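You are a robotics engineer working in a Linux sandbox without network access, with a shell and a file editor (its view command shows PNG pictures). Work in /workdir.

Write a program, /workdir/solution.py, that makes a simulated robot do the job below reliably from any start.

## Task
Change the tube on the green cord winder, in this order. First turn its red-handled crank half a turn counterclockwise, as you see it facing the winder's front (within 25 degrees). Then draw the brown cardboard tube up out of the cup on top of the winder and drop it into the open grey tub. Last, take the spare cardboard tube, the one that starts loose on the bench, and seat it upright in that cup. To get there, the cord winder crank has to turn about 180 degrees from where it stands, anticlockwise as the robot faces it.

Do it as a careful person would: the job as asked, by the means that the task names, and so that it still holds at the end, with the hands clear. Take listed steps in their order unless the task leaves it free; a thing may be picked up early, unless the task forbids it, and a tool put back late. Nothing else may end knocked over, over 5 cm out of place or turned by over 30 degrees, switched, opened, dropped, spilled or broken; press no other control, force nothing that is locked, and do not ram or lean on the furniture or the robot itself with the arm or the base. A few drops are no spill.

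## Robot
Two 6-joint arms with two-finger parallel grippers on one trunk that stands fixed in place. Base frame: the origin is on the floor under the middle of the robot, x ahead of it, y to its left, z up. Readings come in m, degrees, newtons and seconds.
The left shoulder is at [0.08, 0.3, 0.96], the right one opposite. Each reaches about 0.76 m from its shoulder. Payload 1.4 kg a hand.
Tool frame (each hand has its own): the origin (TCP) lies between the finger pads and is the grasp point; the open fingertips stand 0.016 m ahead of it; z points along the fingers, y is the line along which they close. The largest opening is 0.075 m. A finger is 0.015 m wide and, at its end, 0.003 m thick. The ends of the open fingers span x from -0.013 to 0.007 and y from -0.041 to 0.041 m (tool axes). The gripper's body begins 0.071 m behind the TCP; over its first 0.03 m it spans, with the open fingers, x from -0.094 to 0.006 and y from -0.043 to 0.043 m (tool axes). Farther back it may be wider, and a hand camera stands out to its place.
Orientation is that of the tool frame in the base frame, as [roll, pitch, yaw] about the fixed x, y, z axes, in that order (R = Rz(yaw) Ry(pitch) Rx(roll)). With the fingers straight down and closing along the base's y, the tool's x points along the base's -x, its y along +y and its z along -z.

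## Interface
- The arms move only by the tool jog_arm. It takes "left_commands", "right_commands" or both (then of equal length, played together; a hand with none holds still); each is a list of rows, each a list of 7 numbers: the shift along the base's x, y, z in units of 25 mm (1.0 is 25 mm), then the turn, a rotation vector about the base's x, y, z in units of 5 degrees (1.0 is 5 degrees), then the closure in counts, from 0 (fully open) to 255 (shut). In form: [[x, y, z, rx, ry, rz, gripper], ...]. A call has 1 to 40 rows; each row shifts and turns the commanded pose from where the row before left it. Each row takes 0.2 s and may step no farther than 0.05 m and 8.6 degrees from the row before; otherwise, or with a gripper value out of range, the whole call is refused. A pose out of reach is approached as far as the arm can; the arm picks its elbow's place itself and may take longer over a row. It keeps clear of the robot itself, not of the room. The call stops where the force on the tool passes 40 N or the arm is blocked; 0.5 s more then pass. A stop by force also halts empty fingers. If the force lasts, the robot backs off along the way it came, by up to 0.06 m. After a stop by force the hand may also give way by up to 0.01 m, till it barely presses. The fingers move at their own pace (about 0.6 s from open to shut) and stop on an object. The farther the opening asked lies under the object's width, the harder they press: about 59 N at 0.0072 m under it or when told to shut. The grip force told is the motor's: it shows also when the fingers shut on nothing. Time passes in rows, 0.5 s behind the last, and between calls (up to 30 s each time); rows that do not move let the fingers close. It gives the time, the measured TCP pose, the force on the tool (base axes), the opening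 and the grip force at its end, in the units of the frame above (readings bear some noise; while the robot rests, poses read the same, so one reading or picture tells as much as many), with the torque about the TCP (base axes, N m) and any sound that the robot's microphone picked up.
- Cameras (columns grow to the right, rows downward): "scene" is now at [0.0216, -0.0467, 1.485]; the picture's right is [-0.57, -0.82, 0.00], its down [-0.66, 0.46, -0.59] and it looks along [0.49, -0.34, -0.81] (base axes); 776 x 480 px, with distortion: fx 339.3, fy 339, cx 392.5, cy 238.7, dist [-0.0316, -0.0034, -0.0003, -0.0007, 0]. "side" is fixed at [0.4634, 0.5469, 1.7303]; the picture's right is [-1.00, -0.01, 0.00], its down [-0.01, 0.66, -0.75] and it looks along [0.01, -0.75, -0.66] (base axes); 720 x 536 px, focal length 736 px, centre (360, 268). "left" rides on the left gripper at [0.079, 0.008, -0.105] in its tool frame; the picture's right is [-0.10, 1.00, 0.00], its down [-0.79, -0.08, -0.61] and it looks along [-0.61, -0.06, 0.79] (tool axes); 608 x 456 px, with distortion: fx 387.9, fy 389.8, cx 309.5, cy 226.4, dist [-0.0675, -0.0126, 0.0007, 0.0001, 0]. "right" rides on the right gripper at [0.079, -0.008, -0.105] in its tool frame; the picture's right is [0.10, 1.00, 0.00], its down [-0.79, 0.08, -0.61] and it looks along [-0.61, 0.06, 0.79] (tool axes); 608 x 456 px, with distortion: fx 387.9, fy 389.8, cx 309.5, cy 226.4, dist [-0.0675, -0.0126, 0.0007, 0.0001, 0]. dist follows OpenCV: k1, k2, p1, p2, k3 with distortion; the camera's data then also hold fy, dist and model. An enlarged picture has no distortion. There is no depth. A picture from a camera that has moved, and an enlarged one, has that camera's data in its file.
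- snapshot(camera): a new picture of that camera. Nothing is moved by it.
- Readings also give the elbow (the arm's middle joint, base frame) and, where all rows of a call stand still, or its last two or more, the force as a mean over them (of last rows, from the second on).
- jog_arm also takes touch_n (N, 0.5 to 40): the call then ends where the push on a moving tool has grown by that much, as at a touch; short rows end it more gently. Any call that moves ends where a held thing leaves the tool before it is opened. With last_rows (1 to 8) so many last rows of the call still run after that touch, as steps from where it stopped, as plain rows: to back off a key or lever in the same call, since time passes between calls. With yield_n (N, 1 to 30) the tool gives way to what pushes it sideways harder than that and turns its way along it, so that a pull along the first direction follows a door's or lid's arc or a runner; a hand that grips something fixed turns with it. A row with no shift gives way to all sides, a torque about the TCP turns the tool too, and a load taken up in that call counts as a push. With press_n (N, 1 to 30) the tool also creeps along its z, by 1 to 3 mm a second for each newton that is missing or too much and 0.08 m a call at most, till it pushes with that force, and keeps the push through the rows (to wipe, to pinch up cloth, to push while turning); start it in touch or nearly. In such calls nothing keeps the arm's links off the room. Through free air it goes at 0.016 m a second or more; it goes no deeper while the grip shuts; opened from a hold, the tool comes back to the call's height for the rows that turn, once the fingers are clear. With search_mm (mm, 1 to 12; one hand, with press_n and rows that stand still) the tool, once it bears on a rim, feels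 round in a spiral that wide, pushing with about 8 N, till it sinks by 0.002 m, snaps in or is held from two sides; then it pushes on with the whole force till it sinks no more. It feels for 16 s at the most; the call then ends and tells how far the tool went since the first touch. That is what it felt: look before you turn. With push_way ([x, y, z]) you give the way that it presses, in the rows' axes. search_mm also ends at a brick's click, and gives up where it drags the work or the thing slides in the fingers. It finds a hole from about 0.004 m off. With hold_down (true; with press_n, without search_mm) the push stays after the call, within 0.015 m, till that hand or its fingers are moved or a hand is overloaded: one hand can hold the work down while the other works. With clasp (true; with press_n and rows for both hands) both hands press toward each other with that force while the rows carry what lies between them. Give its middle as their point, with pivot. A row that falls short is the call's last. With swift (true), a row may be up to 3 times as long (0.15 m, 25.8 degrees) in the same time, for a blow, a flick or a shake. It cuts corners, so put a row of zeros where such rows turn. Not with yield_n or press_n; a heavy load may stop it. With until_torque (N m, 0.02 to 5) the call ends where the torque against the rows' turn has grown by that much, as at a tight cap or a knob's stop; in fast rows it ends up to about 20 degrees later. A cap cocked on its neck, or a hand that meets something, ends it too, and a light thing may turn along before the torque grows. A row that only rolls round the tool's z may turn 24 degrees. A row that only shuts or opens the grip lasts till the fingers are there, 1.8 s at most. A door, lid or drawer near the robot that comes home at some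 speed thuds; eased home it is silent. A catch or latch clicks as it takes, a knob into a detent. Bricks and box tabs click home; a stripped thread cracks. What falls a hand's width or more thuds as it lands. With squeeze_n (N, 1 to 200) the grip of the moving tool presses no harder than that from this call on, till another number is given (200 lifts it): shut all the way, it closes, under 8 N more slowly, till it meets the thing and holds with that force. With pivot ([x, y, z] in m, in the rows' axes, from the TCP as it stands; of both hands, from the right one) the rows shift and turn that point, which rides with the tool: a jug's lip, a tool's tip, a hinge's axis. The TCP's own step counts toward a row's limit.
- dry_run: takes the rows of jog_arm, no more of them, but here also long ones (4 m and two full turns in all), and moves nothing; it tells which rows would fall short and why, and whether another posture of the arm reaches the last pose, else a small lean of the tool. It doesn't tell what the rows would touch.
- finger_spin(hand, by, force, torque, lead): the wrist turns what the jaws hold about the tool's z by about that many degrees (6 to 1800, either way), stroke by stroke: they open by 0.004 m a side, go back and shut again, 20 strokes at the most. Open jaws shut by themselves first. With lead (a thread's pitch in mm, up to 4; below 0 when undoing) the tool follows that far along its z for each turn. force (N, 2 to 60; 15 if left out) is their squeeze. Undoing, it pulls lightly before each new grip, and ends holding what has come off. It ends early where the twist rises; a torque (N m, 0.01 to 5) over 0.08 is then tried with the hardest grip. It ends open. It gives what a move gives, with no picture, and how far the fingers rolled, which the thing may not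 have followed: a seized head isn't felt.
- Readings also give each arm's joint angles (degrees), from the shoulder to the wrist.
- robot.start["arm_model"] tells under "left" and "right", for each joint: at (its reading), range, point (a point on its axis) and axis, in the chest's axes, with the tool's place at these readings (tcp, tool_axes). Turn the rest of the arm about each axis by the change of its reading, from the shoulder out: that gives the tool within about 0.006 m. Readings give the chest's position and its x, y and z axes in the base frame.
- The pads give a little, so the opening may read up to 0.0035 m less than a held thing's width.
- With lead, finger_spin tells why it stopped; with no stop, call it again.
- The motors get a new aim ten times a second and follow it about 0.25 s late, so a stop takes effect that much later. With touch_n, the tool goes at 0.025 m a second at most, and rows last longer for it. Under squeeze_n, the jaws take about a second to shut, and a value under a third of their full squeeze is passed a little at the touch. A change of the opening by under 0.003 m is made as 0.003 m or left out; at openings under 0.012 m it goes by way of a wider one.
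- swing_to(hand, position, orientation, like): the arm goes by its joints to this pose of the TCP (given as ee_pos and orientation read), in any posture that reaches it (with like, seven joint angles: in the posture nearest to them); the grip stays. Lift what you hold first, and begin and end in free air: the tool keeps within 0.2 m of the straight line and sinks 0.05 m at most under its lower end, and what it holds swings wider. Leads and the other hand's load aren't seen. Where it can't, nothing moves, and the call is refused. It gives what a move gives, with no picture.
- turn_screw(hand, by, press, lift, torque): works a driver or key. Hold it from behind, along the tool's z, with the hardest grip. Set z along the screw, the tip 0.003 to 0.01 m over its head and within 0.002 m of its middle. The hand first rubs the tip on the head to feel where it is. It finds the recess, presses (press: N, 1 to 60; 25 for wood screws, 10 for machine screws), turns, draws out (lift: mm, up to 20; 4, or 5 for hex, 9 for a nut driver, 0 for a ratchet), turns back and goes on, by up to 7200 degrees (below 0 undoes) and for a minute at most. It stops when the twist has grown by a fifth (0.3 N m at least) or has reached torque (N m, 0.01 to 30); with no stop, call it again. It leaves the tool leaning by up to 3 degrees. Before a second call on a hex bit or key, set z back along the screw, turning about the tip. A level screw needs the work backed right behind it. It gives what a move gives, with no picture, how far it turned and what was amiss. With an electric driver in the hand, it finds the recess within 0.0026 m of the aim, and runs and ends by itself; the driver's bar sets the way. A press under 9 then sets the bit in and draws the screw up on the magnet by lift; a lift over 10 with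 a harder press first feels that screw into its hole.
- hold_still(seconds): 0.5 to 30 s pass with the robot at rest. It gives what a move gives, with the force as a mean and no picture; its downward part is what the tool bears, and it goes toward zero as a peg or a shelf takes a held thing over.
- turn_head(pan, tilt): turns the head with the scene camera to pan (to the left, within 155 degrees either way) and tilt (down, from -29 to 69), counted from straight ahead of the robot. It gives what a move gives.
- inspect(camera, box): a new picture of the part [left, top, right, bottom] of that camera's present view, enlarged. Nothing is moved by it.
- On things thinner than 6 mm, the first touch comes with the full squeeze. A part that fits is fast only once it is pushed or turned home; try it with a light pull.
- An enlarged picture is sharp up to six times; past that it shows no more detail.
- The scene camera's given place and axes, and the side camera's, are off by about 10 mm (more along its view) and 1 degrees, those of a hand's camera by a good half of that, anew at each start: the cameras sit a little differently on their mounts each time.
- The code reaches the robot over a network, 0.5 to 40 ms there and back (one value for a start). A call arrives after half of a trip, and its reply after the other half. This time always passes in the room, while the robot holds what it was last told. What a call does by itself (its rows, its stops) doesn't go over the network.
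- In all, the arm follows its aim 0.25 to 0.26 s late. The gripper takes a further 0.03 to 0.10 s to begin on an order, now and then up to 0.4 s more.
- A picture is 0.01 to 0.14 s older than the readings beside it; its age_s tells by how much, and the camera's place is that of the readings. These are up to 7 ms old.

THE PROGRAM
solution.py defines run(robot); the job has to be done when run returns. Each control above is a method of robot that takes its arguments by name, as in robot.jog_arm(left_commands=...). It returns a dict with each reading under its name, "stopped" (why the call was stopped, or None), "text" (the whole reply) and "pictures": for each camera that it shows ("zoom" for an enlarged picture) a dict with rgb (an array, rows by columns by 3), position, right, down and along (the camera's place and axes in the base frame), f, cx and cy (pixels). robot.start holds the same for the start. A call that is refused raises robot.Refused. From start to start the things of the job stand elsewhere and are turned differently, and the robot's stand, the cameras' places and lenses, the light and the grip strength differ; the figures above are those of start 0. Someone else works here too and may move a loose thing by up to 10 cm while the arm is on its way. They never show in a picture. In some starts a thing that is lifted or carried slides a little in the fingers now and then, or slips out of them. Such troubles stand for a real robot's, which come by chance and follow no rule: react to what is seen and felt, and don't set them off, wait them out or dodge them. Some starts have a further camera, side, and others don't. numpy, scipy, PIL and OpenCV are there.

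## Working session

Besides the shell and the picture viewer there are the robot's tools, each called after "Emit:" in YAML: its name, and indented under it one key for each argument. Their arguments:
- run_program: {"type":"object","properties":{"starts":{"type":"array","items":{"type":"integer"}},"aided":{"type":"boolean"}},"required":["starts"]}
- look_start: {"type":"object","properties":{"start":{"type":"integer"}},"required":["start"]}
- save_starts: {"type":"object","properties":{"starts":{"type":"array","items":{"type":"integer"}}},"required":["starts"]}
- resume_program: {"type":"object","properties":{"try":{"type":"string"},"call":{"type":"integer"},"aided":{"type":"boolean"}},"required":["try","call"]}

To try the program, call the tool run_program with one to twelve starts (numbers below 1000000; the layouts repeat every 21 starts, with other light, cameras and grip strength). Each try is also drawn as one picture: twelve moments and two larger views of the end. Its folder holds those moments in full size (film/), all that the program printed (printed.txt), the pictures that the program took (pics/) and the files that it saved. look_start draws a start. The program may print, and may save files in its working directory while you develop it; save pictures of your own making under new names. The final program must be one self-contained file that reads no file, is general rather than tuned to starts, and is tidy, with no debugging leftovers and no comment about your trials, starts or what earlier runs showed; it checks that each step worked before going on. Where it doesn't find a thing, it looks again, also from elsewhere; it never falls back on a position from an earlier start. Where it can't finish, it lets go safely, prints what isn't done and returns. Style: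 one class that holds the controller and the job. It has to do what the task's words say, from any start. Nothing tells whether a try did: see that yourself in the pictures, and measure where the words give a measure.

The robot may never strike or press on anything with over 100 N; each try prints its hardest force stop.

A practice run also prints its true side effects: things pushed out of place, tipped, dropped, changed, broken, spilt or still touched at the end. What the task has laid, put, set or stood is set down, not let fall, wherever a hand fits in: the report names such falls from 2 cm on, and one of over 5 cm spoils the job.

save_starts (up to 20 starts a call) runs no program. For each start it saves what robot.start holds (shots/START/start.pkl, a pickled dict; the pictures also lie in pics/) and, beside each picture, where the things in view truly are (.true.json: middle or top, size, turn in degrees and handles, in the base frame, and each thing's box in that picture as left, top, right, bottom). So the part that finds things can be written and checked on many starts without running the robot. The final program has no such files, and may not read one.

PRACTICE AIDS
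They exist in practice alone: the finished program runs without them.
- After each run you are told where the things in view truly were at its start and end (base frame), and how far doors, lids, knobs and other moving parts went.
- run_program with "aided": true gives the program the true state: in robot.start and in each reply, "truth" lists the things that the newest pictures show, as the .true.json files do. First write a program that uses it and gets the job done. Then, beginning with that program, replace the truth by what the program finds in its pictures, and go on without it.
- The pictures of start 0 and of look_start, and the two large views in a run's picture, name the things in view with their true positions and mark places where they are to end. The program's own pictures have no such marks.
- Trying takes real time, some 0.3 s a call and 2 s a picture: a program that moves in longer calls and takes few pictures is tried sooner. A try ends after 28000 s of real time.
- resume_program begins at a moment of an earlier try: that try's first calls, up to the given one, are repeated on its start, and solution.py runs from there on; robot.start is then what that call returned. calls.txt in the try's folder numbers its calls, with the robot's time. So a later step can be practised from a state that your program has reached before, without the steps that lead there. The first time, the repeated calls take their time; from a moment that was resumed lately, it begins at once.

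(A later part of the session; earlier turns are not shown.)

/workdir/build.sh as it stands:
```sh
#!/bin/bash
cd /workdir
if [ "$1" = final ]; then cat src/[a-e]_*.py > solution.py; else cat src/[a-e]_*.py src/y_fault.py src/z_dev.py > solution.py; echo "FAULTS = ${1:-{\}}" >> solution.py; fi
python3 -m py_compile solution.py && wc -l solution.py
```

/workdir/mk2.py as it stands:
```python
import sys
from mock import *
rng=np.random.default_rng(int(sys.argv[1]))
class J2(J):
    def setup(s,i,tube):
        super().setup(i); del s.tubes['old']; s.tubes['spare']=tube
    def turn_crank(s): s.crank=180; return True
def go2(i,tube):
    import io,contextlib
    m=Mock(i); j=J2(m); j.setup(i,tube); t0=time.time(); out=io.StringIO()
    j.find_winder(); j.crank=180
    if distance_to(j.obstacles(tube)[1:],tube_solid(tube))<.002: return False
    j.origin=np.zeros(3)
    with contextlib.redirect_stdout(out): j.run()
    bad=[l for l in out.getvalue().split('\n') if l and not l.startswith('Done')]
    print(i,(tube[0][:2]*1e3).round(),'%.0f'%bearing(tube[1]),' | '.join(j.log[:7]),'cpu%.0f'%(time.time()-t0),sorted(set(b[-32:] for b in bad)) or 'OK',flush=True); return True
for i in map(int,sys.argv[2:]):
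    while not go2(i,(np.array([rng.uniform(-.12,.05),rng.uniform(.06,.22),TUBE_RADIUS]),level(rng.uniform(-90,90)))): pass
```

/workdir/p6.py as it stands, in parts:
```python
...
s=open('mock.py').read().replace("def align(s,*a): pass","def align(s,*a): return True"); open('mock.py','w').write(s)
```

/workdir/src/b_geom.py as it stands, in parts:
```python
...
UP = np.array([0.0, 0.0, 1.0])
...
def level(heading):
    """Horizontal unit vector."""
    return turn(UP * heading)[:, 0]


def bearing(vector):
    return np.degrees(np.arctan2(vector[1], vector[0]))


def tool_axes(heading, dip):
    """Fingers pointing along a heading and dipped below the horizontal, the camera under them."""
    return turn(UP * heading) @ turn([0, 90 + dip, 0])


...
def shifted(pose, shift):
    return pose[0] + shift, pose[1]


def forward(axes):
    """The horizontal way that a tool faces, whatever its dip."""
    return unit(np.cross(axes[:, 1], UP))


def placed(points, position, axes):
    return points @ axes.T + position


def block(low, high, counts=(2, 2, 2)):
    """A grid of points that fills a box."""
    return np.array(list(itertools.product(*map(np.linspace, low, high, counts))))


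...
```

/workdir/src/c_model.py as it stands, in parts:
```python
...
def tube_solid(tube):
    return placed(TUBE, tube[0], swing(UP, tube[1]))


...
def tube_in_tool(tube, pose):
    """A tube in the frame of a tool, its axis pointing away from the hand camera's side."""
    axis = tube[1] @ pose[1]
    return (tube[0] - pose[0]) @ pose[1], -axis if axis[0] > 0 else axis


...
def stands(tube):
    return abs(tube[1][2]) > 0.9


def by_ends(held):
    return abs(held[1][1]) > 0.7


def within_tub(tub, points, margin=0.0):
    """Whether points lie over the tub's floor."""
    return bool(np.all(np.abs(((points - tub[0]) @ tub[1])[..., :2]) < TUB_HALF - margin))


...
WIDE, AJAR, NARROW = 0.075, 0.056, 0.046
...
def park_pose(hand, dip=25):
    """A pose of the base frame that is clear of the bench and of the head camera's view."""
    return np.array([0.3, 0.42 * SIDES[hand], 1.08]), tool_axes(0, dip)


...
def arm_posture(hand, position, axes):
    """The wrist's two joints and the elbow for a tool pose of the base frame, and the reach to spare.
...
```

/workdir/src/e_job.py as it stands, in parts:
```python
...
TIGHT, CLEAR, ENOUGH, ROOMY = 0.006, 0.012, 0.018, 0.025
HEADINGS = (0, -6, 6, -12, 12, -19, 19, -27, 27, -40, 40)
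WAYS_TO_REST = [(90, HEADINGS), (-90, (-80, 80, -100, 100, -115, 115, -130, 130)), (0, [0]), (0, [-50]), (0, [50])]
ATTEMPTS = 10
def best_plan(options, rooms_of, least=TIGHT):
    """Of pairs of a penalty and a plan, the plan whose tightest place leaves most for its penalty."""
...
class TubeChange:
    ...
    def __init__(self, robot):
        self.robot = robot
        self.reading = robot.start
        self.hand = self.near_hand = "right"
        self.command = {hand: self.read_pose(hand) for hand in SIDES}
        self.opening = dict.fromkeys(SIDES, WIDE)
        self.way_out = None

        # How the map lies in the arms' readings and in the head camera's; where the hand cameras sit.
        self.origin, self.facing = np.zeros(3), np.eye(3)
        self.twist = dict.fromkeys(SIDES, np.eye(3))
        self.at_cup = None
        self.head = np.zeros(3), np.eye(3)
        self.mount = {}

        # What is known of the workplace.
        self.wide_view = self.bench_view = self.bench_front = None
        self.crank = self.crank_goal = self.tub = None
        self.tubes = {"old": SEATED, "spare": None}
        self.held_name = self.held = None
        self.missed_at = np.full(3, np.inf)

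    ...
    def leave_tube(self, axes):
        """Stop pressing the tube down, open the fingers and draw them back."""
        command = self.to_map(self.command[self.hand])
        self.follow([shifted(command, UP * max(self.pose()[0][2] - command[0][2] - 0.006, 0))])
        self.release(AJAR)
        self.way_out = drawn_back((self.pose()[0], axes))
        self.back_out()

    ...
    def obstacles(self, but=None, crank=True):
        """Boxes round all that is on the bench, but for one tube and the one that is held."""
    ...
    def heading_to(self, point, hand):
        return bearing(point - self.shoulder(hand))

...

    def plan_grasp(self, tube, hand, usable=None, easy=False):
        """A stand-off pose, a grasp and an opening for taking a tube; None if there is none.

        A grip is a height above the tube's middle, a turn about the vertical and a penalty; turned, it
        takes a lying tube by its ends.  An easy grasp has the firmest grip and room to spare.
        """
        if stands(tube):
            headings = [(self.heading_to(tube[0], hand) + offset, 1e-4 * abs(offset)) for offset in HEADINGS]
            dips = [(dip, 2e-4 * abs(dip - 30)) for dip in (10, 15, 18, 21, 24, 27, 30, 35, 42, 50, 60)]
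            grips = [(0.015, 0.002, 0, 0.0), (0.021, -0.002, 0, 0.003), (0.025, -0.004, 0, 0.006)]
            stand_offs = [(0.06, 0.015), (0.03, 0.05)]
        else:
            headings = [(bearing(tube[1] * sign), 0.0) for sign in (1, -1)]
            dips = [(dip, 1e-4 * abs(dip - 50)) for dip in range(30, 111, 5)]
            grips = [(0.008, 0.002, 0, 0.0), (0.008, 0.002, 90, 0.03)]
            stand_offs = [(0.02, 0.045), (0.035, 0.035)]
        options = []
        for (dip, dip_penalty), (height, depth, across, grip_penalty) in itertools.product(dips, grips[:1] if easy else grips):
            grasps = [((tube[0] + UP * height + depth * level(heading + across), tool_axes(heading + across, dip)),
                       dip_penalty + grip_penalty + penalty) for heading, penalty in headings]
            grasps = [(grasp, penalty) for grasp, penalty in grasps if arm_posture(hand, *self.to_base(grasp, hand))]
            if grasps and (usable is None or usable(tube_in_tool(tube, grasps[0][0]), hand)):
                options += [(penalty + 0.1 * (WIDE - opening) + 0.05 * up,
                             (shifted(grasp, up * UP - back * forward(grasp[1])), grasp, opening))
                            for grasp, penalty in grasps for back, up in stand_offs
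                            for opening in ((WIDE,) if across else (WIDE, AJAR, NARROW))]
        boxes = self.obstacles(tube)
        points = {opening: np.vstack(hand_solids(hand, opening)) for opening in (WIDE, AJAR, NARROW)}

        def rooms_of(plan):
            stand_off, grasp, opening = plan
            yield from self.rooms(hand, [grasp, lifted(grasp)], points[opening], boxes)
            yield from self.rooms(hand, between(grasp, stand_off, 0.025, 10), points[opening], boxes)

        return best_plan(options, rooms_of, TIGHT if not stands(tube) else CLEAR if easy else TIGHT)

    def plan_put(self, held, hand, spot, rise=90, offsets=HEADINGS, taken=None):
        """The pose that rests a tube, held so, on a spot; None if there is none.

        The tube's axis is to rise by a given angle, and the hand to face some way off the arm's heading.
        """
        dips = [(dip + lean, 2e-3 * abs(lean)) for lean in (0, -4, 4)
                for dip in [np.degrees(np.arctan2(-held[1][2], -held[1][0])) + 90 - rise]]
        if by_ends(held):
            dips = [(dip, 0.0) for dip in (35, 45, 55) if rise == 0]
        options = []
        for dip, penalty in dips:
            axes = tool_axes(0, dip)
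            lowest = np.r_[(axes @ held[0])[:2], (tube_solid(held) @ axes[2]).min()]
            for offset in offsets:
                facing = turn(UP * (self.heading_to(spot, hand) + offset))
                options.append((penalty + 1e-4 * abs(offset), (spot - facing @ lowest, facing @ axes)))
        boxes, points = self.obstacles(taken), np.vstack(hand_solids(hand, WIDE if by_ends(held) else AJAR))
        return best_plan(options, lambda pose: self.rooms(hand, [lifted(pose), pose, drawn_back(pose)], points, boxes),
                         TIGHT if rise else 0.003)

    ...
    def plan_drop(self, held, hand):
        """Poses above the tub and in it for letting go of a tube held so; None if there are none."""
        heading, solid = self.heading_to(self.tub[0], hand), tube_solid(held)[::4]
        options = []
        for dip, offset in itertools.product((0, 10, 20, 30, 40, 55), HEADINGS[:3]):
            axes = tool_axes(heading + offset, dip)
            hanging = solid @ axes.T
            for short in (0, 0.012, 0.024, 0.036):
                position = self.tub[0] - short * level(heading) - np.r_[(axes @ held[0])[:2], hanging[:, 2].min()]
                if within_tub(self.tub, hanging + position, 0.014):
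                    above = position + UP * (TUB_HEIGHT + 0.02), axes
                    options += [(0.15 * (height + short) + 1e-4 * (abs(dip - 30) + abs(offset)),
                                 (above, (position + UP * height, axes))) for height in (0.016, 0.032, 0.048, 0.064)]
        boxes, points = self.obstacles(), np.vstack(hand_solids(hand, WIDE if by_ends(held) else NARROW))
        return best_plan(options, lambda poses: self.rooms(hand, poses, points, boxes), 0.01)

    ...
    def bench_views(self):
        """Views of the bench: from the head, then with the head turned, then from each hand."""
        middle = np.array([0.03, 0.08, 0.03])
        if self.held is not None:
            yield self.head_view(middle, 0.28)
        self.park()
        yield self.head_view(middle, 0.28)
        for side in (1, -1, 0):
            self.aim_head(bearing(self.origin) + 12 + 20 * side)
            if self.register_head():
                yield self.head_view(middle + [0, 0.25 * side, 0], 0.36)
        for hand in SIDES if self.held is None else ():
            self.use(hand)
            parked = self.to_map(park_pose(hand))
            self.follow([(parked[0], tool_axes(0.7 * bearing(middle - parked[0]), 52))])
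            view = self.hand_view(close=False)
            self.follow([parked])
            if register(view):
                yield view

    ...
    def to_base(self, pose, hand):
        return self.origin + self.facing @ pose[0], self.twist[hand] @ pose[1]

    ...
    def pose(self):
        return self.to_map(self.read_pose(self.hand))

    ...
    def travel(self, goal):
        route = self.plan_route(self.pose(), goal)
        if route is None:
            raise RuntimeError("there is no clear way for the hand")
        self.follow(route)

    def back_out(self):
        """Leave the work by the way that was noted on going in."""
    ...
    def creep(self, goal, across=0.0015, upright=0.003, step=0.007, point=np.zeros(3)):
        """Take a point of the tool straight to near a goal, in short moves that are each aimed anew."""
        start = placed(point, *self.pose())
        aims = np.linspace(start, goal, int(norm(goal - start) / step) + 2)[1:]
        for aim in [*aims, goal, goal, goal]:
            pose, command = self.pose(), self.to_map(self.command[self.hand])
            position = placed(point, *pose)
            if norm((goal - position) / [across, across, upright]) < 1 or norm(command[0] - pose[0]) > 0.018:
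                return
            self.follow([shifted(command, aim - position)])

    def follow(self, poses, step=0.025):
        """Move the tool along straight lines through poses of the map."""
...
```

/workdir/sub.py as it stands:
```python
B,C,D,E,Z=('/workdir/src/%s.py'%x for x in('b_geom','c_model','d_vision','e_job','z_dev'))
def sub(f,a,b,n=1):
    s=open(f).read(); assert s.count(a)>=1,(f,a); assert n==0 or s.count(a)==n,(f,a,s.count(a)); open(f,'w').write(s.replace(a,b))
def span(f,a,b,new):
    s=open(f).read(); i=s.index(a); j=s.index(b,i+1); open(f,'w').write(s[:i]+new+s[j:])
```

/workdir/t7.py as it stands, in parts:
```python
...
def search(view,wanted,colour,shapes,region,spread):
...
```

```bash
cd /workdir && for k in 3 7; do echo == $k; awk '/FAULT slip/{f=1} f' runs/015_start$k/dev.txt | grep -v "plan_route\|find_on_bench\|fit.*check_held" | cut -c1-150 | head -$((k==3?52:26)); done
```

```text
== 3
119.9 FAULT slip spare [-47.8 125.5 215.1][0.01 0.01 1.  ]
124.6 RAISE in jog RuntimeError('the tube slipped out of the fingers') None []
128.8 jog n18 [-341 -173  229] h0 d24 r-1 err [-1 -1 12] F[3 1 3] gap 0.0  
128.8 survey crank 179.8 tub [ 61. 318.] 25 spare [-107.1  100.1   14.9][0.92 0.39 0.  ] 
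134.4 jog n17 [-143   85   69] h23 d39 r0 err [-6 -2 11] F[-4 -2  0] gap 75.0  
134.4   fit 25 find_near<align q0.81 [ 1.8 -2.2 -1.3] [ 0.3 -0.9  2.3]
138.8 creep [-105  101   23] h21 d40 r0 off [ 0.5 -0.1  0.4] cmd [  5   3 -12] 
138.8   fit 26 find_near<align q0.72 [0.9 2.7 0.6] [-0.   0.1 -0.3]
141.8 creep [-106  101   21] h21 d40 r0 off [-0.7  0.1 -1.9] cmd [  1   1 -15] 
146.1 jog n3 [-106  100   20] h21 d40 r0 err [-1 -2 14] F[-2  0  0] gap 28.5  
148.3 creep [-104  101   45] h21 d41 r0 off [ 1.2 -0.   0. ] cmd [ 3  2 -3] 
148.3 check_held [3.4 0.9 2.8][-0.64  0.03  0.77] slide 1.0 foot [-136.7   88.1   41.3] 
148.3 pick == done right None 
148.3 plan_spot (array([-0.06,  0.15,  0.  ]), -90, (-80, 80, -100, 100, -115, 115, -130, 130)) 
154.2 jog n25 [-64 152  73] h136 d128 r-1 err [-1 -1 15] F[-3 -4  0] gap 28.5  
154.2 check_held [3.1 0.2 2.5][-0.64  0.03  0.77] slide 0.9 foot [-60.  149.1 107.5] 
155.0 jog n1 [-64 152  61] h136 d128 r-1 err [-2 -2 14] F[-3 -3  1] gap 28.5  
155.0 check_held [3.1 0.2 2.3][-0.64  0.03  0.77] slide 0.3 foot [-60.5 149.   96.1] 
158.2 creep [-63 153  37] h136 d128 r-1 off [1.  0.6 4. ] cmd [  0   0 -20] 
158.9 jog n1 [-64 152  45] h136 d128 r-1 err [-1 -1 14] F[1 1 1] gap 28.5  
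160.0 jog n2 [-64 152  47] h136 d129 r-1 err [-1 -1 15] F[-6 -4  0] gap 55.5  
161.8 jog n6 [-92 175 103] h136 d129 r-0 err [-1 -2 12] F[-8 -8 -2] gap 55.5  
161.8 set_down == done right None 
168.2 jog n29 [-344 -174  234] h-1 d25 r-1 err [-2 -1 15] F[1 0 3] gap 55.5  
168.2 survey crank 179.7 tub [ 61. 318.] 25 spare [-59.1 151.8  35. ][0. 0. 1.] 
174.0 jog n18 [-118  127   78] h21 d30 r0 err [-5 -4 13] F[-6 -2  0] gap 74.4  
174.0   fit 31 find_near<align q0.93 [ 0.4 -2.4  1.3] [-0.4  0.5 -0.3]
178.4 creep [-57 153  51] h21 d29 r0 off [0.1 0.1 0.6] cmd [  4   2 -16] 
178.4   fit 32 find_near<align q0.99 [-1.3  0.8  0.2] [-0.1  0.3  0. ]
179.3 creep [-56 153  51] h21 d28 r0 off [1.4 0.3 0.7] cmd [  3   1 -17] 
183.4 jog n3 [-56 153  51] h21 d28 r0 err [-3 -1 17] F[-1 -1  2] gap 28.2  
184.8 creep [-59 152  67] h21 d29 r0 off [-1.4 -0.6 -4.7] cmd [ 3  2 -3] 
184.8 check_held [15.5  0.1  4.7][-0.87  0.   -0.49] slide 1.2 foot [-62.1 151.   16.5] 
184.8 pick == done right None 
188.7 jog n15 [ -2   2 269] h6 d28 r0 err [-5  2 17] F[-10   0  -6] gap 28.2  
188.7 check_held [15.3  0.2  5.1][-0.87  0.   -0.49] slide 0.7 foot [ -3.3   2.1 218.4] 
188.7 creep [ -2   2 269] h6 d28 r0 off [-3.3  2.1 30.4] cmd [  5  -2 -17] 
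188.7 check_held [15.3  0.2  5.1][-0.87  0.   -0.49] slide 0.1 foot [ -3.3   2.1 218.4] 
188.7   fit 36 sight_held<new q1.00 [-2.6  2.7 -0. ] [-0.5 -0.   0. ]
188.7 sight_held foot [ -5.9   4.7 218.4] 
188.7 creep [ -4   5 269] h6 d28 r0 off [-5.9  4.7 35.4] cmd [  5  -2 -17] 
188.7 check_held [15.3  0.2  5.1][-0.87  0.   -0.5 ] slide 0.0 foot [ -5.9   4.7 218.4] 
188.7   fit 38 sight_held<new q1.00 [-0.1  0.1  0. ] [-0.4  0.1  0. ]
188.7 sight_held foot [ -6.    4.8 218.4] 
188.7 creep [ -4   5 269] h6 d28 r0 off [-6.   4.8 35.4] cmd [  5  -2 -17] 
188.7 check_held [15.2  0.2  5. ][-0.87  0.   -0.5 ] slide 0.1 foot [ -6.    4.8 218.5] 
188.7   fit 40 sight_held<new q1.00 [-0.2  0.1  0. ] [-0.4  0.1  0. ]
188.7 sight_held foot [ -6.1   4.9 218.5] 
188.7 creep [ -5   5 269] h6 d28 r0 off [-6.1  4.9 35.5] cmd [  5  -2 -17] 
188.7 check_held [15.2  0.2  5. ][-0.87  0.   -0.5 ] slide 0.0 foot [ -6.1   4.9 218.5] 
188.7   fit 42 sight_held<new q1.00 [-0.  0.  0.] [-0.4  0.1  0. ]
188.7 sight_held foot [ -6.2   4.9 218.6] 
== 7
 84.6 FAULT slip old [ 10.5  39.7 256.1][-0.08 -0.02  1.  ]
 89.2 RAISE in jog RuntimeError('the tube slipped out of the fingers') None []
 93.6 jog n19 [-287 -222  216] h0 d26 r1 err [ 1  2 -1] F[0 0 2] gap 0.0  
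105.7 jog n3 [-295  617  219] h0 d12 r0 err [0 1 2] F[0 3 4] gap 74.9  
105.7 calibrate_hand [ 5.3  2.  -2.2] 
108.3 jog n10 [-294  615  216] h-39 d49 r1 err [ 1 -1 -1] F[-3 -4 -6] gap 74.9 ['left hand out of reach, approached as far as the arm can: row 10 (row
110.5 jog n8 [-294  615  218] h-0 d26 r0 err [ 1 -1  1] F[-3  0 -1] gap 74.9  
110.5   fit 29 adjust<register q0.58 [12.4 -5.8 -3.3] [ 2.9 -2.5  2.2]
110.5 survey crank 188.0 tub [ 58. 310.] 35 old [ 45.5 184.2  14.9][-0.62  0.78  0.  ] spare [-125.6  165.    35. ][0. 0. 1.] cpu8.2
110.5 RAISE in pick RuntimeError('no hand can get at the old tube') None []
125.4 jog n9 [-293  615  215] h-38 d51 r1 err [ 1 -1 -2] F[-2  1 -1] gap 74.9 ['left hand out of reach, approached as far as the arm can: row 9 (row 9
127.6 jog n8 [-294  616  220] h-0 d25 r0 err [0 0 3] F[0 3 3] gap 74.9  
127.6   fit 40 adjust<register q0.58 [ 14.4 -23.4  -7.9] [ 2.3 -2.3  1.4]
127.6 survey crank 189.9 tub [ 57. 312.] 36 old [ 46.8 185.1  14.9][-0.62  0.78  0.  ] spare [-127.1  165.7   35. ][0. 0. 1.] cpu7.5
127.6 RAISE in pick RuntimeError('no hand can get at the old tube') None []
142.8 jog n9 [-295  616  216] h-38 d50 r1 err [-1  0 -1] F[ 1 -1  0] gap 74.9 ['left hand out of reach, approached as far as the arm can: row 9 (row 9
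145.1 jog n8 [-293  615  218] h-1 d25 r-0 err [ 2 -1  1] F[1 4 4] gap 74.9  
145.1   fit 51 adjust<register q0.62 [ 19.5 -20.7 -11.5] [ 2.6 -2.3  2. ]
145.1 survey crank 189.7 tub [ 58. 312.] 36 old [ 46.7 184.9  14.9][-0.62  0.78  0.  ] spare [-126.   164.8   35. ][0. 0. 1.] cpu7.6
145.1 RAISE in pick RuntimeError('no hand can get at the old tube') None []
160.0 jog n9 [-293  614  215] h-39 d50 r1 err [ 2 -2 -2] F[-3 -2 -3] gap 74.9 ['left hand out of reach, approached as far as the arm can: row 9 (row 9
162.2 jog n8 [-294  616  219] h-0 d25 r-0 err [0 0 2] F[2 2 4] gap 74.9  
162.2   fit 62 adjust<register q0.60 [ 16.3 -19.6  -8.8] [ 2.4 -2.3  2. ]
162.2 survey crank 189.2 tub [ 59. 311.] 36 old [ 45.9 186.1  14.9][-0.61  0.79  0.  ] spare [-125.   164.9   35. ][0. 0. 1.] cpu7.6
162.2 RAISE in pick RuntimeError('no hand can get at the old tube') None []
162.2 survey crank 179.3 tub [ 68. 294.] 34 old [ 54.4 196.5  14.9][0.79 0.61 0.  ] spare [-125.5  153.8   35. ][-0.  0.  1.] cpu1.5
```

```bash
cd /workdir && awk '$1>=93 && $1<=111' runs/015_start7/dev.txt | grep fit | cut -c1-110 | head -14; python3 - <<'EOF'
import cv2,numpy as np
a=cv2.imread('/workdir/runs/015_start7/v017.jpg'); h,w=a.shape[:2]
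c=cv2.resize(a[int(h*.2):int(h*.75),int(w*.1):int(w*.65)],(640,int(640*h/w)))
b=cv2.imread('/workdir/runs/015_start7/v029.jpg'); b=cv2.resize(b,(int(b.shape[1]*c.shape[0]/b.shape[0]),c.shape[0]))
cv2.imwrite('/workdir/view/m.png',np.hstack([c,b]))
EOF
```

```text
 93.6   fit 17 find_on_bench<find_loose_tube q0.71 [ 1.1 -1.   0. ] [-0.   0.  -7.8]
 93.6   fit 17 find_on_bench<find_loose_tube q0.57 [-2.8 -2.9 -0. ] [ 0.  -0.  -2.2]
 96.4   fit 20 find_on_bench<find_loose_tube q0.73 [-0.3 -0.1  0. ] [0.  0.  8.6]
 96.4   fit 20 find_on_bench<find_loose_tube q0.47 [4.8 2.2 0. ] [-0.   0.   5.4]
 99.7   fit 23 find_on_bench<find_loose_tube q0.73 [-3.   0.2  0. ] [-0.   0.  -0.9]
 99.7   fit 23 find_on_bench<find_loose_tube q0.18 [7.2 0.9 0. ] [-0.   0.   0.3]
 99.7   fit 23 find_on_bench<find_loose_tube q0.60 [ 2.2 -0.6 -0. ] [ 0.  -0.  -2.4]
102.8   fit 26 find_on_bench<find_loose_tube q0.71 [-0.9 -0.6  0. ] [-0.   0.  -6.2]
102.8   fit 26 find_on_bench<find_loose_tube q0.59 [-0.6  0.3 -0. ] [ 0.  -0.  -4.6]
110.5   fit 29 adjust<register q0.58 [12.4 -5.8 -3.3] [ 2.9 -2.5  2.2]
110.5   fit 29 find_on_bench<find_tub q0.68 [-13.3  15.9  -0. ] [ 0.   0.  -4.9]
110.5   fit 29 find_on_bench<find_loose_tube q0.69 [ 5.  -3.4  0. ] [-0.  -0.  -5.6]
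110.5   fit 30 find_on_bench<find_loose_tube q0.72 [-1.4 -0.5  0. ] [-0.   0.  -6.1]
110.5   fit 30 find_on_bench<find_loose_tube q0.59 [-3.5  2.4 -0. ] [-0. -0. 17.]
```

View /workdir/view/m.png

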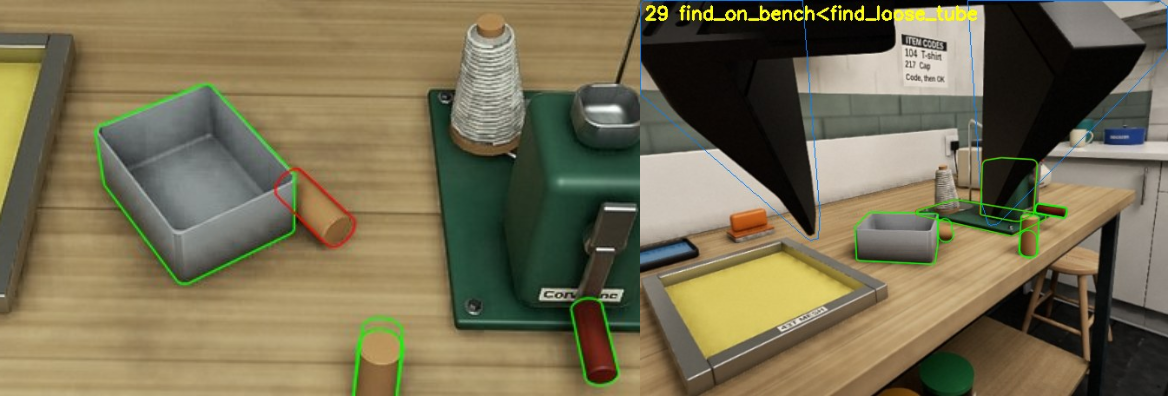

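```bash
cd /workdir && python3 - <<'EOF'
import re,glob,numpy as np
out=[]
for run in sorted(glob.glob('runs/0[01]*_start*')):
    try: L=open(run+'/dev.txt').read().split('\n')
    except: continue
    if int(run[5:8])<7: continue
    e=[];c=[]
    for i,l in enumerate(L):
        m=re.search(r'jog n(\d+) .*err \[(.*?)\]',l)
        if m and 'plan_route' in L[i-1]: e.append([int(x) for x in m[2].split()])
        m=re.search(r'creep .*cmd \[(.*?)\]',l)
        if m: c.append([int(x) for x in m[1].split()])
    if e and c:
        e=np.array(e);c=np.array(c); out.append('%s %.0f(%d..%d)/%d..%d'%(run[6:].replace('_start',':'),np.linalg.norm(e,axis=1).max(),e[:,2].min(),e[:,2].max(),-c[:,2].max(),-c[:,2].min()))
print('; '.join(out))
EOF
```

```text
07:105 7(-6..4)/-8..5; 07:106 6(-5..3)/-1..3; 08:107 7(-4..6)/-20..10; 08:109 9(-3..9)/2..21; 08:114 11(-6..10)/-18..21; 08:116 9(-8..2)/-9..3; 09:108 8(-4..3)/-14..3; 09:110 7(-3..5)/-9..6; 09:111 5(-4..4)/0..4; 09:112 8(-4..4)/-6..5; 09:113 10(-5..10)/-1..19; 09:115 6(-4..2)/-12..2; 09:117 7(-3..4)/-9..6; 09:118 9(-2..9)/-9..9; 10:119 6(-3..5)/-7..6; 10:120 7(-5..5)/-13..5; 10:121 7(-4..7)/-9..6; 10:122 7(-5..5)/-11..8; 10:123 6(-5..4)/-11..5; 10:124 6(-5..4)/-7..3; 10:125 9(-6..8)/-19..7; 10:132 10(-2..10)/-7..12; 11:333333 10(-9..5)/-10..7; 11:418277 24(-23..7)/-25..18; 11:50131 9(-7..1)/-18..3; 11:562001 7(-5..6)/-13..18; 11:640450 7(-5..4)/-13..7; 11:71215 6(-6..2)/-18..2; 11:777001 7(-4..5)/-5..7; 11:823119 8(-5..5)/-15..6; 11:90308 6(-3..6)/-13..24; 11:950007 6(-4..6)/-12..18; 14:0 10(-6..9)/-4..1; 14:1 6(-4..5)/-11..1; 14:3 14(-5..13)/-15..17; 14:5 14(-3..13)/-12..14; 14:6 9(-3..8)/0..5; 14:7 6(-5..4)/-3..2; 15:0 7(-6..3)/-1..2; 15:13 13(-4..13)/-11..17; 15:3 18(-4..17)/-14..20; 15:5 14(-4..13)/-10..9; 15:7 5(-5..3)/0..3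; 15:9 13(-6..13)/-10..17
```

```bash
cd /workdir && cat > p8.py <<'EOF'
from sub import *
sub(E,'''        """Take a point of the tool straight to near a goal, in short moves that are each aimed anew."""''','''        """Take a point of the tool straight to near a goal, in short moves that are each aimed anew.

        It ends early where the tool bears on something, and so trails its command more than in free air.
        """''')
sub(E,'''            position = placed(point, *pose)
            if norm((goal - position) / [across, across, upright]) < 1 or norm(command[0] - pose[0]) > 0.018:
''','''            position, push = placed(point, *pose), np.minimum(command[0] - pose[0], [np.inf, np.inf, 0])
            if norm((goal - position) / [across, across, upright]) < 1 or norm(push) > self.lag + 0.012:
''')
sub(E,'command[0][2] - 0.006, 0))])','command[0][2] - self.lag, 0))])')
sub(E,'''        self.follow(route)
''','''        self.follow(route)
        self.lag = max(self.lag, norm(self.pose()[0] - goal[0]))
''')
sub(E,'''        self.way_out = None

        # How the map''','''        self.way_out = None
        self.lag = 0.008

        # How the map''')
EOF
python3 p8.py; python3 - <<'EOF'
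exec(''.join(open('/workdir/src/%s.py'%f).read() for f in('a_head','b_geom','c_model')))
for dx in (0,.03,.06):
  for dz in (0,-.03):
    print(dx,dz,[[int(arm_posture('left',park_pose('left')[0]+[dx,0,dz],tool_axes(h,d)) is not None) for d in (44,48,52,56)] for h in (-25,-40,-50)])
EOF
```

```text
0 0 [[1, 1, 1, 1], [0, 0, 0, 0], [0, 0, 0, 0]]
0 -0.03 [[1, 1, 1, 1], [1, 1, 1, 1], [0, 0, 0, 0]]
0.03 0 [[1, 1, 1, 1], [0, 0, 0, 0], [0, 0, 0, 0]]
0.03 -0.03 [[1, 1, 1, 1], [1, 1, 1, 1], [0, 0, 0, 0]]
0.06 0 [[1, 1, 1, 1], [1, 1, 1, 0], [0, 0, 0, 0]]
0.06 -0.03 [[1, 1, 1, 1], [1, 1, 1, 1], [0, 0, 0, 0]]
```

```bash
cd /workdir && cat > p9.py <<'EOF'
from sub import *
sub(E,'self.follow([(parked[0], tool_axes(0.7 * bearing(middle - parked[0]), 52))])','self.follow([(parked[0] - UP * 0.03, tool_axes(0.55 * bearing(middle - parked[0]), 50))])')
span(E,'    def plan_grasp(self','        boxes = self.obstacles(tube)','''    def plan_grasp(self, tube, hand, usable=None, easy=False):
        """A stand-off pose, a grasp and an opening for taking a tube; None if there is none.

        A grip is a height above the tube's middle, a depth past it, a quarter turn for taking a lying
        tube by its ends, and a penalty.  An easy grasp has the firmest grip and room to spare.
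        """
        if stands(tube):
            headings = [(self.heading_to(tube[0], hand) + offset, 1e-4 * abs(offset)) for offset in HEADINGS]
            dips = [(dip, 2e-4 * abs(dip - 30)) for dip in (10, 15, 18, 21, 24, 27, 30, 35, 42, 50, 60)]
            grips = [(0.015, 0.002, 0, 0.0), (0.021, -0.002, 0, 0.003), (0.025, -0.004, 0, 0.006)]
            stand_offs, least = [(0.06, 0.015), (0.03, 0.05)], CLEAR if easy else TIGHT
        else:
            headings = [(bearing(tube[1] * sign), 0.0) for sign in (1, -1)]
            dips = [(dip, 1e-4 * abs(dip - 50)) for dip in range(30, 111, 5)]
            grips = [(0.008, 0.002, 0, 0.0), (0.008, 0.002, 90, 0.03)]
            stand_offs, least = [(0.02, 0.045), (0.035, 0.035)], TIGHT
        options = []
        for (dip, dip_penalty), grip in itertools.product(dips, grips[:1] if easy else grips):
            height, depth, across, grip_penalty = grip
            grasps = [((tube[0] + UP * height + depth * level(heading + across), tool_axes(heading + across, dip)),
                       dip_penalty + grip_penalty + penalty) for heading, penalty in headings]
            grasps = [(grasp, penalty) for grasp, penalty in grasps if arm_posture(hand, *self.to_base(grasp, hand))]
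            if grasps and (usable is None or usable(tube_in_tool(tube, grasps[0][0]), hand)):
                options += [(penalty + 0.1 * (WIDE - opening) + 0.05 * up,
                             (shifted(grasp, up * UP - back * forward(grasp[1])), grasp, opening))
                            for grasp, penalty in grasps for back, up in stand_offs
                            for opening in ([WIDE] if across else [WIDE, AJAR, NARROW])]
''')
sub(E,'return best_plan(options, rooms_of, TIGHT if not stands(tube) else CLEAR if easy else TIGHT)','return best_plan(options, rooms_of, least)')
span(E,'    def plan_put(self','        boxes, points = self.obstacles(taken)','''    def plan_put(self, held, hand, spot, rise=90, offsets=HEADINGS, taken=None):
        """The pose that rests a tube, held so, on a spot; None if there is none.

        The tube's axis rises by a given angle, and the hand faces off the arm's heading by an offset.
        """
        if by_ends(held):
            dips = [] if rise else [(dip, 0.0) for dip in (35, 45, 55)]
        else:
            true_dip = np.degrees(np.arctan2(-held[1][2], -held[1][0])) + 90 - rise
            dips = [(true_dip + lean, 2e-3 * abs(lean)) for lean in (0, -4, 4)]
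        heading, solid, options = self.heading_to(spot, hand), tube_solid(held), []
        for (dip, penalty), offset in itertools.product(dips, offsets):
            axes = tool_axes(heading + offset, dip)
            options.append((penalty + 1e-4 * abs(offset), (spot - underside(solid, axes), axes)))
''')
sub(E,'''            hanging = solid @ axes.T
            for short in (0, 0.012, 0.024, 0.036):
                position = self.tub[0] - short * level(heading) - np.r_[(axes @ held[0])[:2], hanging[:, 2].min()]
                if within_tub(self.tub, hanging + position, 0.014):
''','''            for short in (0, 0.012, 0.024, 0.036):
                position = self.tub[0] - short * level(heading) - underside(solid, axes)
                if within_tub(self.tub, placed(solid, position, axes), 0.014):
''')
sub(B,'''def block(''','''def underside(points, axes):
    """The place under the middle of turned points that is level with their lowest."""
    turned = points @ axes.T
    return np.r_[turned[:, :2].mean(axis=0), turned[:, 2].min()]


def block(''')
sub(E,'''WAYS_TO_REST = [''','''# A tube is put down upright, on its other end or lying: the rise of its axis, and the hand's headings.
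WAYS_TO_REST = [''')
EOF
python3 p9.py; awk 'length>120{print FILENAME": "FNR}' src/[a-e]_*.py; (OMP_NUM_THREADS=1 python3 mock.py 0 2 9 20 2>&1 | cut -c40-200 > a.txt & OMP_NUM_THREADS=1 python3 mk2.py 2 10 11 12 13 2>&1 | cut -c1-200 > b.txt; wait); cat a.txt b.txt
./build.sh "{3:[('slip','spare','travel',.5)], 4:[('move',-.05,.0)], 10:[('slip','old','travel',.55)], 14:[('move',.0,.06),('slip','spare','travel',.3)], 17:[('slip','spare','seat',7)]}"
```

```text
o h5 d30 | ->[ 65 178  16] h27 d30 | r:s h24 d30 | ->[  0   0 157] h5 d30 t91 cpu2 
4 | stroke r-8 d25 | stroke r-23 d25 | r:o h18 d15 | ->[-83 277  33] h41 d10 | r:s h26 d21 | ->[  0   0 157] h18 d17 t129 cpu4 
o h10 d30 | ->[-63 150  -2] h26 d30 | l:o h-34 d30 | ->[ 90 291  34] h-17 d20 | r:s h9 d27 | ->[  0   0 157] h10 d27 t120 cpu11 
:o h15 d27 | ->[-63 250  -2] h-2 d27 | l:o h-21 d30 | ->[ 57 252  16] h-17 d30 | r:s h32 d30 | ->[  0   0 157] h15 d30 t122 cpu9 
<string>:1326: UserWarning: Gimbal lock detected. Setting third angle to zero since it is not possible to uniquely determine all angles.
<string>:1337: UserWarning: Gimbal lock detected. Setting third angle to zero since it is not possible to uniquely determine all angles.
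10 [-76. 108.] 57 r:sE h-33 d30 | ->[-107 -110   13]L h9 d35 | r:s h-81 d90 | ->[  0   0 157] h15 d-0 cpu9 OK
11 [-104.  156.] 41 r:s h41 d30 | ->[-63 150  68] h138 d120 | r:s h23 d30 | ->[  0   0 157] h5 d30 cpu2 OK
12 [ -8. 150.] -63 l:s h-63 d50 | ->[-140  123   13]L h-40 d50 | r:s h140 d100 | ->[  0   0 157] h4 d10 cpu6 OK
13 [-66. 208.] -5 r:s h-5 d30 | ->[-115  151   69] h148 d124 | r:s h33 d30 | ->[  0   0 157] h15 d30 cpu4 OK
1470 solution.py
```

Emit:
run_program:
  starts: [3,4,10,14,17]
  aided: true

```text
start 3: the program ran to its end; ended at 207 s after 154 calls; force stops 0; side effects: none; picture: runs/016_start3/film.png
truly, at the start (base frame, m): cord winder crank middle [0.561, -0.25, 0.997], turned to -0.0 degrees (shut 0.0, open 360.0); cardboard core middle [0.64, -0.25, 1.051], turned 180.0 degrees; tag tub middle [0.7, 0.065, 0.89], turned -154.0 degrees; cardboard core middle [0.631, -0.121, 0.895], turned 40.0 degrees; cord winder cup seat top [0.64, -0.25, 1.015], turned -90.0 degrees; cord winder cup middle [0.64, -0.25, 1.021], turned to -0.0 degrees (shut 0.0, open 360.0); bare screen middle [0.75, 0.3, 0.871], turned -90.0 degrees; cone of draw cord middle [0.79, -0.274, 0.933], turned 180.0 degrees
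truly, at the end (base frame, m): cord winder crank middle [0.561, -0.249, 0.933], turned to -178.6 degrees (shut 0.0, open 360.0); cardboard core middle [0.705, 0.066, 0.899], turned 28.0 degrees; tag tub middle [0.7, 0.065, 0.89], turned -154.0 degrees; cardboard core middle [0.641, -0.251, 1.051], turned 136.0 degrees; cord winder cup seat top [0.64, -0.25, 1.015], turned 94.0 degrees; cord winder cup middle [0.64, -0.25, 1.021], turned to -535.7 degrees (shut 0.0, open 360.0)
truly, parts that move: cord winder crank turns from 0 (shut) to 360 (open) degrees: -0 at the start, -178.6 to 0.1 on the way, -178.6 at the end; cord winder cup turns from 0 (shut) to 360 (open) degrees: -0 at the start, -535.7 to 0.4 on the way, -535.7 at the end; ticket printer clear key slides from 0 (shut) to 2 (open) mm: -0 at the start, -0 to -0 on the way, -0 at the end; ticket printer seven key slides from 0 (shut) to 2 (open) mm: -0 at the start, -0 to -0 on the way, -0 at the end; ticket printer four key slides from 0 (shut) to 2 (open) mm: -0 at the start, -0 to -0 on the way, -0 at the end; ticket printer one key slides from 0 (shut) to 2 (open) mm: -0 at the start, -0 to -0 on the way, -0 at the end; ticket printer zero key slides from 0 (shut) to 2 (open) mm: -0 at the start, -0 to -0 on the way, -0 at the end; ticket printer eight key slides from 0 (shut) to 2 (open) mm: -0 at the start, -0 to -0 on the way, -0 at the end
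Done: drawing the arms back
Done: finding the things
Done: turning the crank
Done: dropping the old tube into the tub
Looking again: the tube slipped out of the fingers
Done: seating the spare tube

start 4: the program ran to its end; ended at 191 s after 148 calls; force stops 0; side effects: none; picture: runs/016_start4/film.png
truly, at the start (base frame, m): cord winder crank middle [0.561, -0.15, 0.997], turned to -0.0 degrees (shut 0.0, open 360.0); cardboard core middle [0.64, -0.15, 1.051], turned 180.0 degrees; tag tub middle [0.695, 0.127, 0.89], turned 114.0 degrees; cardboard core middle [0.595, -0.004, 0.895], turned -99.0 degrees; cord winder cup seat top [0.64, -0.15, 1.015], turned -90.0 degrees; cord winder cup middle [0.64, -0.15, 1.021], turned to -0.0 degrees (shut 0.0, open 360.0); bare screen middle [0.75, 0.4, 0.871], turned -90.0 degrees; ticket printer clear key middle [0.749, -0.489, 0.928], slid to -0.0 (shut 0.0, open 0.002); ticket printer zero key middle [0.749, -0.51, 0.928], slid to -0.0 (shut 0.0, open 0.002); ticket printer seven key middle [0.763, -0.489, 0.941], slid to -0.0 (shut 0.0, open 0.002); ticket printer ok key middle [0.749, -0.531, 0.928], slid to -0.0 (shut 0.0, open 0.002); ticket printer eight key middle [0.763, -0.51, 0.941], slid to -0.0 (shut 0.0, open 0.002); ticket printer four key middle [0.777, -0.489, 0.954], slid to -0.0 (shut 0.0, open 0.002); cone of draw cord middle [0.79, -0.121, 0.933], turned 180.0 degrees; ticket printer nine key middle [0.763, -0.531, 0.941], slid to -0.0 (shut 0.0, open 0.002); ticket printer five key middle [0.777, -0.51, 0.954], slid to -0.0 (shut 0.0, open 0.002)
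truly, at the end (base frame, m): cord winder crank middle [0.561, -0.15, 0.933], turned to -180.6 degrees (shut 0.0, open 360.0); cardboard core middle [0.696, 0.128, 0.899], turned 14.0 degrees; tag tub middle [0.695, 0.127, 0.89], turned 114.0 degrees; cardboard core middle [0.64, -0.15, 1.051], turned -115.0 degrees; cord winder cup seat top [0.64, -0.15, 1.015], turned 88.0 degrees; cord winder cup middle [0.64, -0.15, 1.021], turned to -541.9 degrees (shut 0.0, open 360.0)
truly, parts that move: cord winder crank turns from 0 (shut) to 360 (open) degrees: -0 at the start, -180.6 to -0 on the way, -180.6 at the end; cord winder cup turns from 0 (shut) to 360 (open) degrees: -0 at the start, -541.9 to -0 on the way, -541.9 at the end; ticket printer clear key slides from 0 (shut) to 2 (open) mm: -0 at the start, -0 to -0 on the way, -0 at the end; ticket printer zero key slides from 0 (shut) to 2 (open) mm: -0 at the start, -0 to -0 on the way, -0 at the end; ticket printer seven key slides from 0 (shut) to 2 (open) mm: -0 at the start, -0 to -0 on the way, -0 at the end; ticket printer ok key slides from 0 (shut) to 2 (open) mm: -0 at the start, -0 to -0 on the way, -0 at the end; ticket printer eight key slides from 0 (shut) to 2 (open) mm: -0 at the start, -0 to -0 on the way, -0 at the end; ticket printer four key slides from 0 (shut) to 2 (open) mm: -0 at the start, -0 to -0 on the way, -0 at the end
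Done: drawing the arms back
Done: finding the things
Done: turning the crank
Done: dropping the old tube into the tub
Done: seating the spare tube

start 10: the program ran to its end; ended at 114 s after 72 calls; force stops 0; side effects: none; picture: runs/016_start10/film.png
truly, at the start (base frame, m): cord winder crank middle [0.561, -0.15, 0.997], turned to -0.0 degrees (shut 0.0, open 360.0); cardboard core middle [0.64, -0.15, 1.051], turned 180.0 degrees; tag tub middle [0.716, 0.111, 0.89], turned -174.0 degrees; cardboard core middle [0.543, -0.049, 0.895], turned 113.0 degrees; cord winder cup seat top [0.64, -0.15, 1.015], turned -90.0 degrees; cord winder cup middle [0.64, -0.15, 1.021], turned to -0.0 degrees (shut 0.0, open 360.0); bare screen middle [0.75, 0.4, 0.871], turned -90.0 degrees; cone of draw cord middle [0.761, -0.15, 0.933], turned -180.0 degrees; ticket printer clear key middle [0.749, -0.489, 0.928], slid to -0.0 (shut 0.0, open 0.002); ticket printer zero key middle [0.749, -0.51, 0.928], slid to -0.0 (shut 0.0, open 0.002); ticket printer seven key middle [0.763, -0.489, 0.941], slid to -0.0 (shut 0.0, open 0.002); ticket printer ok key middle [0.749, -0.531, 0.928], slid to -0.0 (shut 0.0, open 0.002); ticket printer eight key middle [0.763, -0.51, 0.941], slid to -0.0 (shut 0.0, open 0.002); ticket printer four key middle [0.777, -0.489, 0.954], slid to -0.0 (shut 0.0, open 0.002); ticket printer nine key middle [0.763, -0.531, 0.941], slid to -0.0 (shut 0.0, open 0.002); ticket printer five key middle [0.777, -0.51, 0.954], slid to -0.0 (shut 0.0, open 0.002)
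truly, at the end (base frame, m): cord winder crank middle [0.561, -0.149, 0.933], turned to -178.2 degrees (shut 0.0, open 360.0); cardboard core middle [0.742, -0.031, 0.874], turned 118.0 degrees; tag tub middle [0.716, 0.111, 0.89], turned -174.0 degrees; cardboard core middle [0.543, -0.049, 0.895], turned 113.0 degrees; cord winder cup seat top [0.64, -0.15, 1.015], turned 95.0 degrees; cord winder cup middle [0.64, -0.15, 1.021], turned to -534.6 degrees (shut 0.0, open 360.0)
truly, parts that move: cord winder crank turns from 0 (shut) to 360 (open) degrees: -0 at the start, -178.2 to 0.1 on the way, -178.2 at the end; cord winder cup turns from 0 (shut) to 360 (open) degrees: -0 at the start, -534.6 to 0.2 on the way, -534.6 at the end; ticket printer clear key slides from 0 (shut) to 2 (open) mm: -0 at the start, -0 to -0 on the way, -0 at the end; ticket printer zero key slides from 0 (shut) to 2 (open) mm: -0 at the start, -0 to -0 on the way, -0 at the end; ticket printer seven key slides from 0 (shut) to 2 (open) mm: -0 at the start, -0 to -0 on the way, -0 at the end; ticket printer ok key slides from 0 (shut) to 2 (open) mm: -0 at the start, -0 to -0 on the way, -0 at the end; ticket printer eight key slides from 0 (shut) to 2 (open) mm: -0 at the start, -0 to -0 on the way, -0 at the end; ticket printer four key slides from 0 (shut) to 2 (open) mm: -0 at the start, -0 to -0 on the way, -0 at the end
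Done: drawing the arms back
Done: finding the things
Done: turning the crank
Looking again: the tube slipped out of the fingers
Looking again: no hand can get at the old tube
Looking again: no hand can get at the old tube
Looking again: no hand can get at the old tube
Looking again: no hand can get at the old tube
Looking again: no hand can get at the old tube
Looking again: no hand can get at the old tube
Looking again: no hand can get at the old tube
Looking again: no hand can get at the old tube
Looking again: no hand can get at the old tube
Not done: dropping the old tube into the tub; seating the spare tube

start 14: the program ran to its end; ended at 210 s after 156 calls; force stops 0; side effects: none; picture: runs/016_start14/film.png
truly, at the start (base frame, m): cord winder crank middle [0.511, -0.15, 0.997], turned to -0.0 degrees (shut 0.0, open 360.0); cardboard core middle [0.59, -0.15, 1.051], turned 180.0 degrees; tag tub middle [0.621, 0.119, 0.89], turned -143.0 degrees; cardboard core middle [0.492, -0.029, 0.895], turned -43.0 degrees; cord winder cup seat top [0.59, -0.15, 1.015], turned -90.0 degrees; cord winder cup middle [0.59, -0.15, 1.021], turned to -0.0 degrees (shut 0.0, open 360.0); bare screen middle [0.7, 0.4, 0.871], turned -90.0 degrees; ticket printer clear key middle [0.699, -0.489, 0.928], slid to -0.0 (shut 0.0, open 0.002); cone of draw cord middle [0.74, -0.173, 0.933], turned 180.0 degrees; ticket printer zero key middle [0.699, -0.51, 0.928], slid to -0.0 (shut 0.0, open 0.002); ticket printer seven key middle [0.713, -0.489, 0.941], slid to -0.0 (shut 0.0, open 0.002); ticket printer ok key middle [0.699, -0.531, 0.928], slid to -0.0 (shut 0.0, open 0.002); ticket printer eight key middle [0.713, -0.51, 0.941], slid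 to -0.0 (shut 0.0, open 0.002); ticket printer four key middle [0.727, -0.489, 0.954], slid to -0.0 (shut 0.0, open 0.002); ticket printer nine key middle [0.713, -0.531, 0.941], slid to -0.0 (shut 0.0, open 0.002); ticket printer five key middle [0.727, -0.51, 0.954], slid to -0.0 (shut 0.0, open 0.002)
truly, at the end (base frame, m): cord winder crank middle [0.511, -0.149, 0.933], turned to -178.5 degrees (shut 0.0, open 360.0); cardboard core middle [0.629, 0.124, 0.899], turned 29.0 degrees; tag tub middle [0.621, 0.119, 0.89], turned -143.0 degrees; cardboard core middle [0.591, -0.151, 1.051], turned -44.0 degrees; cord winder cup seat top [0.59, -0.15, 1.015], turned 95.0 degrees; cord winder cup middle [0.59, -0.15, 1.021], turned to -535.4 degrees (shut 0.0, open 360.0); ticket printer clear key middle [0.699, -0.489, 0.928], slid to -0.0 (shut 0.0, open 0.002); ticket printer zero key middle [0.699, -0.51, 0.928], slid to -0.0 (shut 0.0, open 0.002); ticket printer seven key middle [0.713, -0.489, 0.941], slid to -0.0 (shut 0.0, open 0.002); ticket printer ok key middle [0.699, -0.531, 0.928], slid to -0.0 (shut 0.0, open 0.002); ticket printer eight key middle [0.713, -0.51, 0.941], slid to -0.0 (shut 0.0, open 0.002); ticket printer nine key middle [0.713, -0.531, 0.941], slid to -0.0 (shut 0.0, open 0.002); ticket printer four key middle [0.727, -0.489, 0.954], slid to -0.0 (shut 0.0, open 0.002)
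truly, parts that move: cord winder crank turns from 0 (shut) to 360 (open) degrees: -0 at the start, -178.5 to -0 on the way, -178.5 at the end; cord winder cup turns from 0 (shut) to 360 (open) degrees: -0 at the start, -535.5 to -0 on the way, -535.4 at the end; ticket printer clear key slides from 0 (shut) to 2 (open) mm: -0 at the start, -0 to -0 on the way, -0 at the end; ticket printer zero key slides from 0 (shut) to 2 (open) mm: -0 at the start, -0 to -0 on the way, -0 at the end; ticket printer seven key slides from 0 (shut) to 2 (open) mm: -0 at the start, -0 to -0 on the way, -0 at the end; ticket printer ok key slides from 0 (shut) to 2 (open) mm: -0 at the start, -0 to -0 on the way, -0 at the end; ticket printer eight key slides from 0 (shut) to 2 (open) mm: -0 at the start, -0 to -0 on the way, -0 at the end; ticket printer four key slides from 0 (shut) to 2 (open) mm: -0 at the start, -0 to -0 on the way, -0 at the end
Done: drawing the arms back
Done: finding the things
Done: turning the crank
Done: dropping the old tube into the tub
Looking again: the tube slipped out of the fingers
Done: seating the spare tube

start 17: the program ran to its end; ended at 162 s after 129 calls; force stops 0; side effects: none; picture: runs/016_start17/film.png
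truly, at the start (base frame, m): cord winder crank middle [0.561, -0.2, 0.997], turned to -0.0 degrees (shut 0.0, open 360.0); cardboard core middle [0.637, -0.202, 1.051], turned 117.0 degrees; tag tub middle [0.594, 0.143, 0.89], turned 6.0 degrees; cardboard core middle [0.721, -0.081, 0.895], turned 152.0 degrees; cord winder cup seat top [0.64, -0.2, 1.015], turned -90.0 degrees; cord winder cup middle [0.64, -0.2, 1.021], turned to -0.0 degrees (shut 0.0, open 360.0); bare screen middle [0.75, 0.35, 0.871], turned -90.0 degrees; cone of draw cord middle [0.79, -0.172, 0.933], turned 180.0 degrees; ticket printer clear key middle [0.749, -0.539, 0.928], slid to -0.0 (shut 0.0, open 0.002); ticket printer zero key middle [0.749, -0.56, 0.928], slid to -0.0 (shut 0.0, open 0.002); ticket printer seven key middle [0.763, -0.539, 0.941], slid to -0.0 (shut 0.0, open 0.002)
truly, at the end (base frame, m): cord winder crank middle [0.561, -0.2, 0.933], turned to -180.2 degrees (shut 0.0, open 360.0); cardboard core middle [0.599, 0.149, 0.899], turned -35.0 degrees; tag tub middle [0.594, 0.143, 0.89], turned 6.0 degrees; cardboard core middle [0.64, -0.199, 1.051], turned 164.0 degrees; cord winder cup seat top [0.64, -0.2, 1.015], turned 89.0 degrees; cord winder cup middle [0.64, -0.2, 1.021], turned to -540.6 degrees (shut 0.0, open 360.0)
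truly, parts that move: cord winder crank turns from 0 (shut) to 360 (open) degrees: -0 at the start, -180.2 to -0 on the way, -180.2 at the end; cord winder cup turns from 0 (shut) to 360 (open) degrees: -0 at the start, -540.6 to -0 on the way, -540.6 at the end; ticket printer clear key slides from 0 (shut) to 2 (open) mm: -0 at the start, -0 to -0 on the way, -0 at the end; ticket printer zero key slides from 0 (shut) to 2 (open) mm: -0 at the start, -0 to -0 on the way, -0 at the end; ticket printer seven key slides from 0 (shut) to 2 (open) mm: -0 at the start, -0 to -0 on the way, -0 at the end; ticket printer four key slides from 0 (shut) to 2 (open) mm: -0 at the start, -0 to -0 on the way, -0 at the end; ticket printer one key slides from 0 (shut) to 2 (open) mm: -0 at the start, -0 to -0 on the way, -0 at the end; ticket printer eight key slides from 0 (shut) to 2 (open) mm: -0 at the start, -0 to -0 on the way, -0 at the end
Done: drawing the arms back
Done: finding the things
Done: turning the crank
Done: dropping the old tube into the tub
Looking again: the held thing left the tool
Done: seating the spare tube
```

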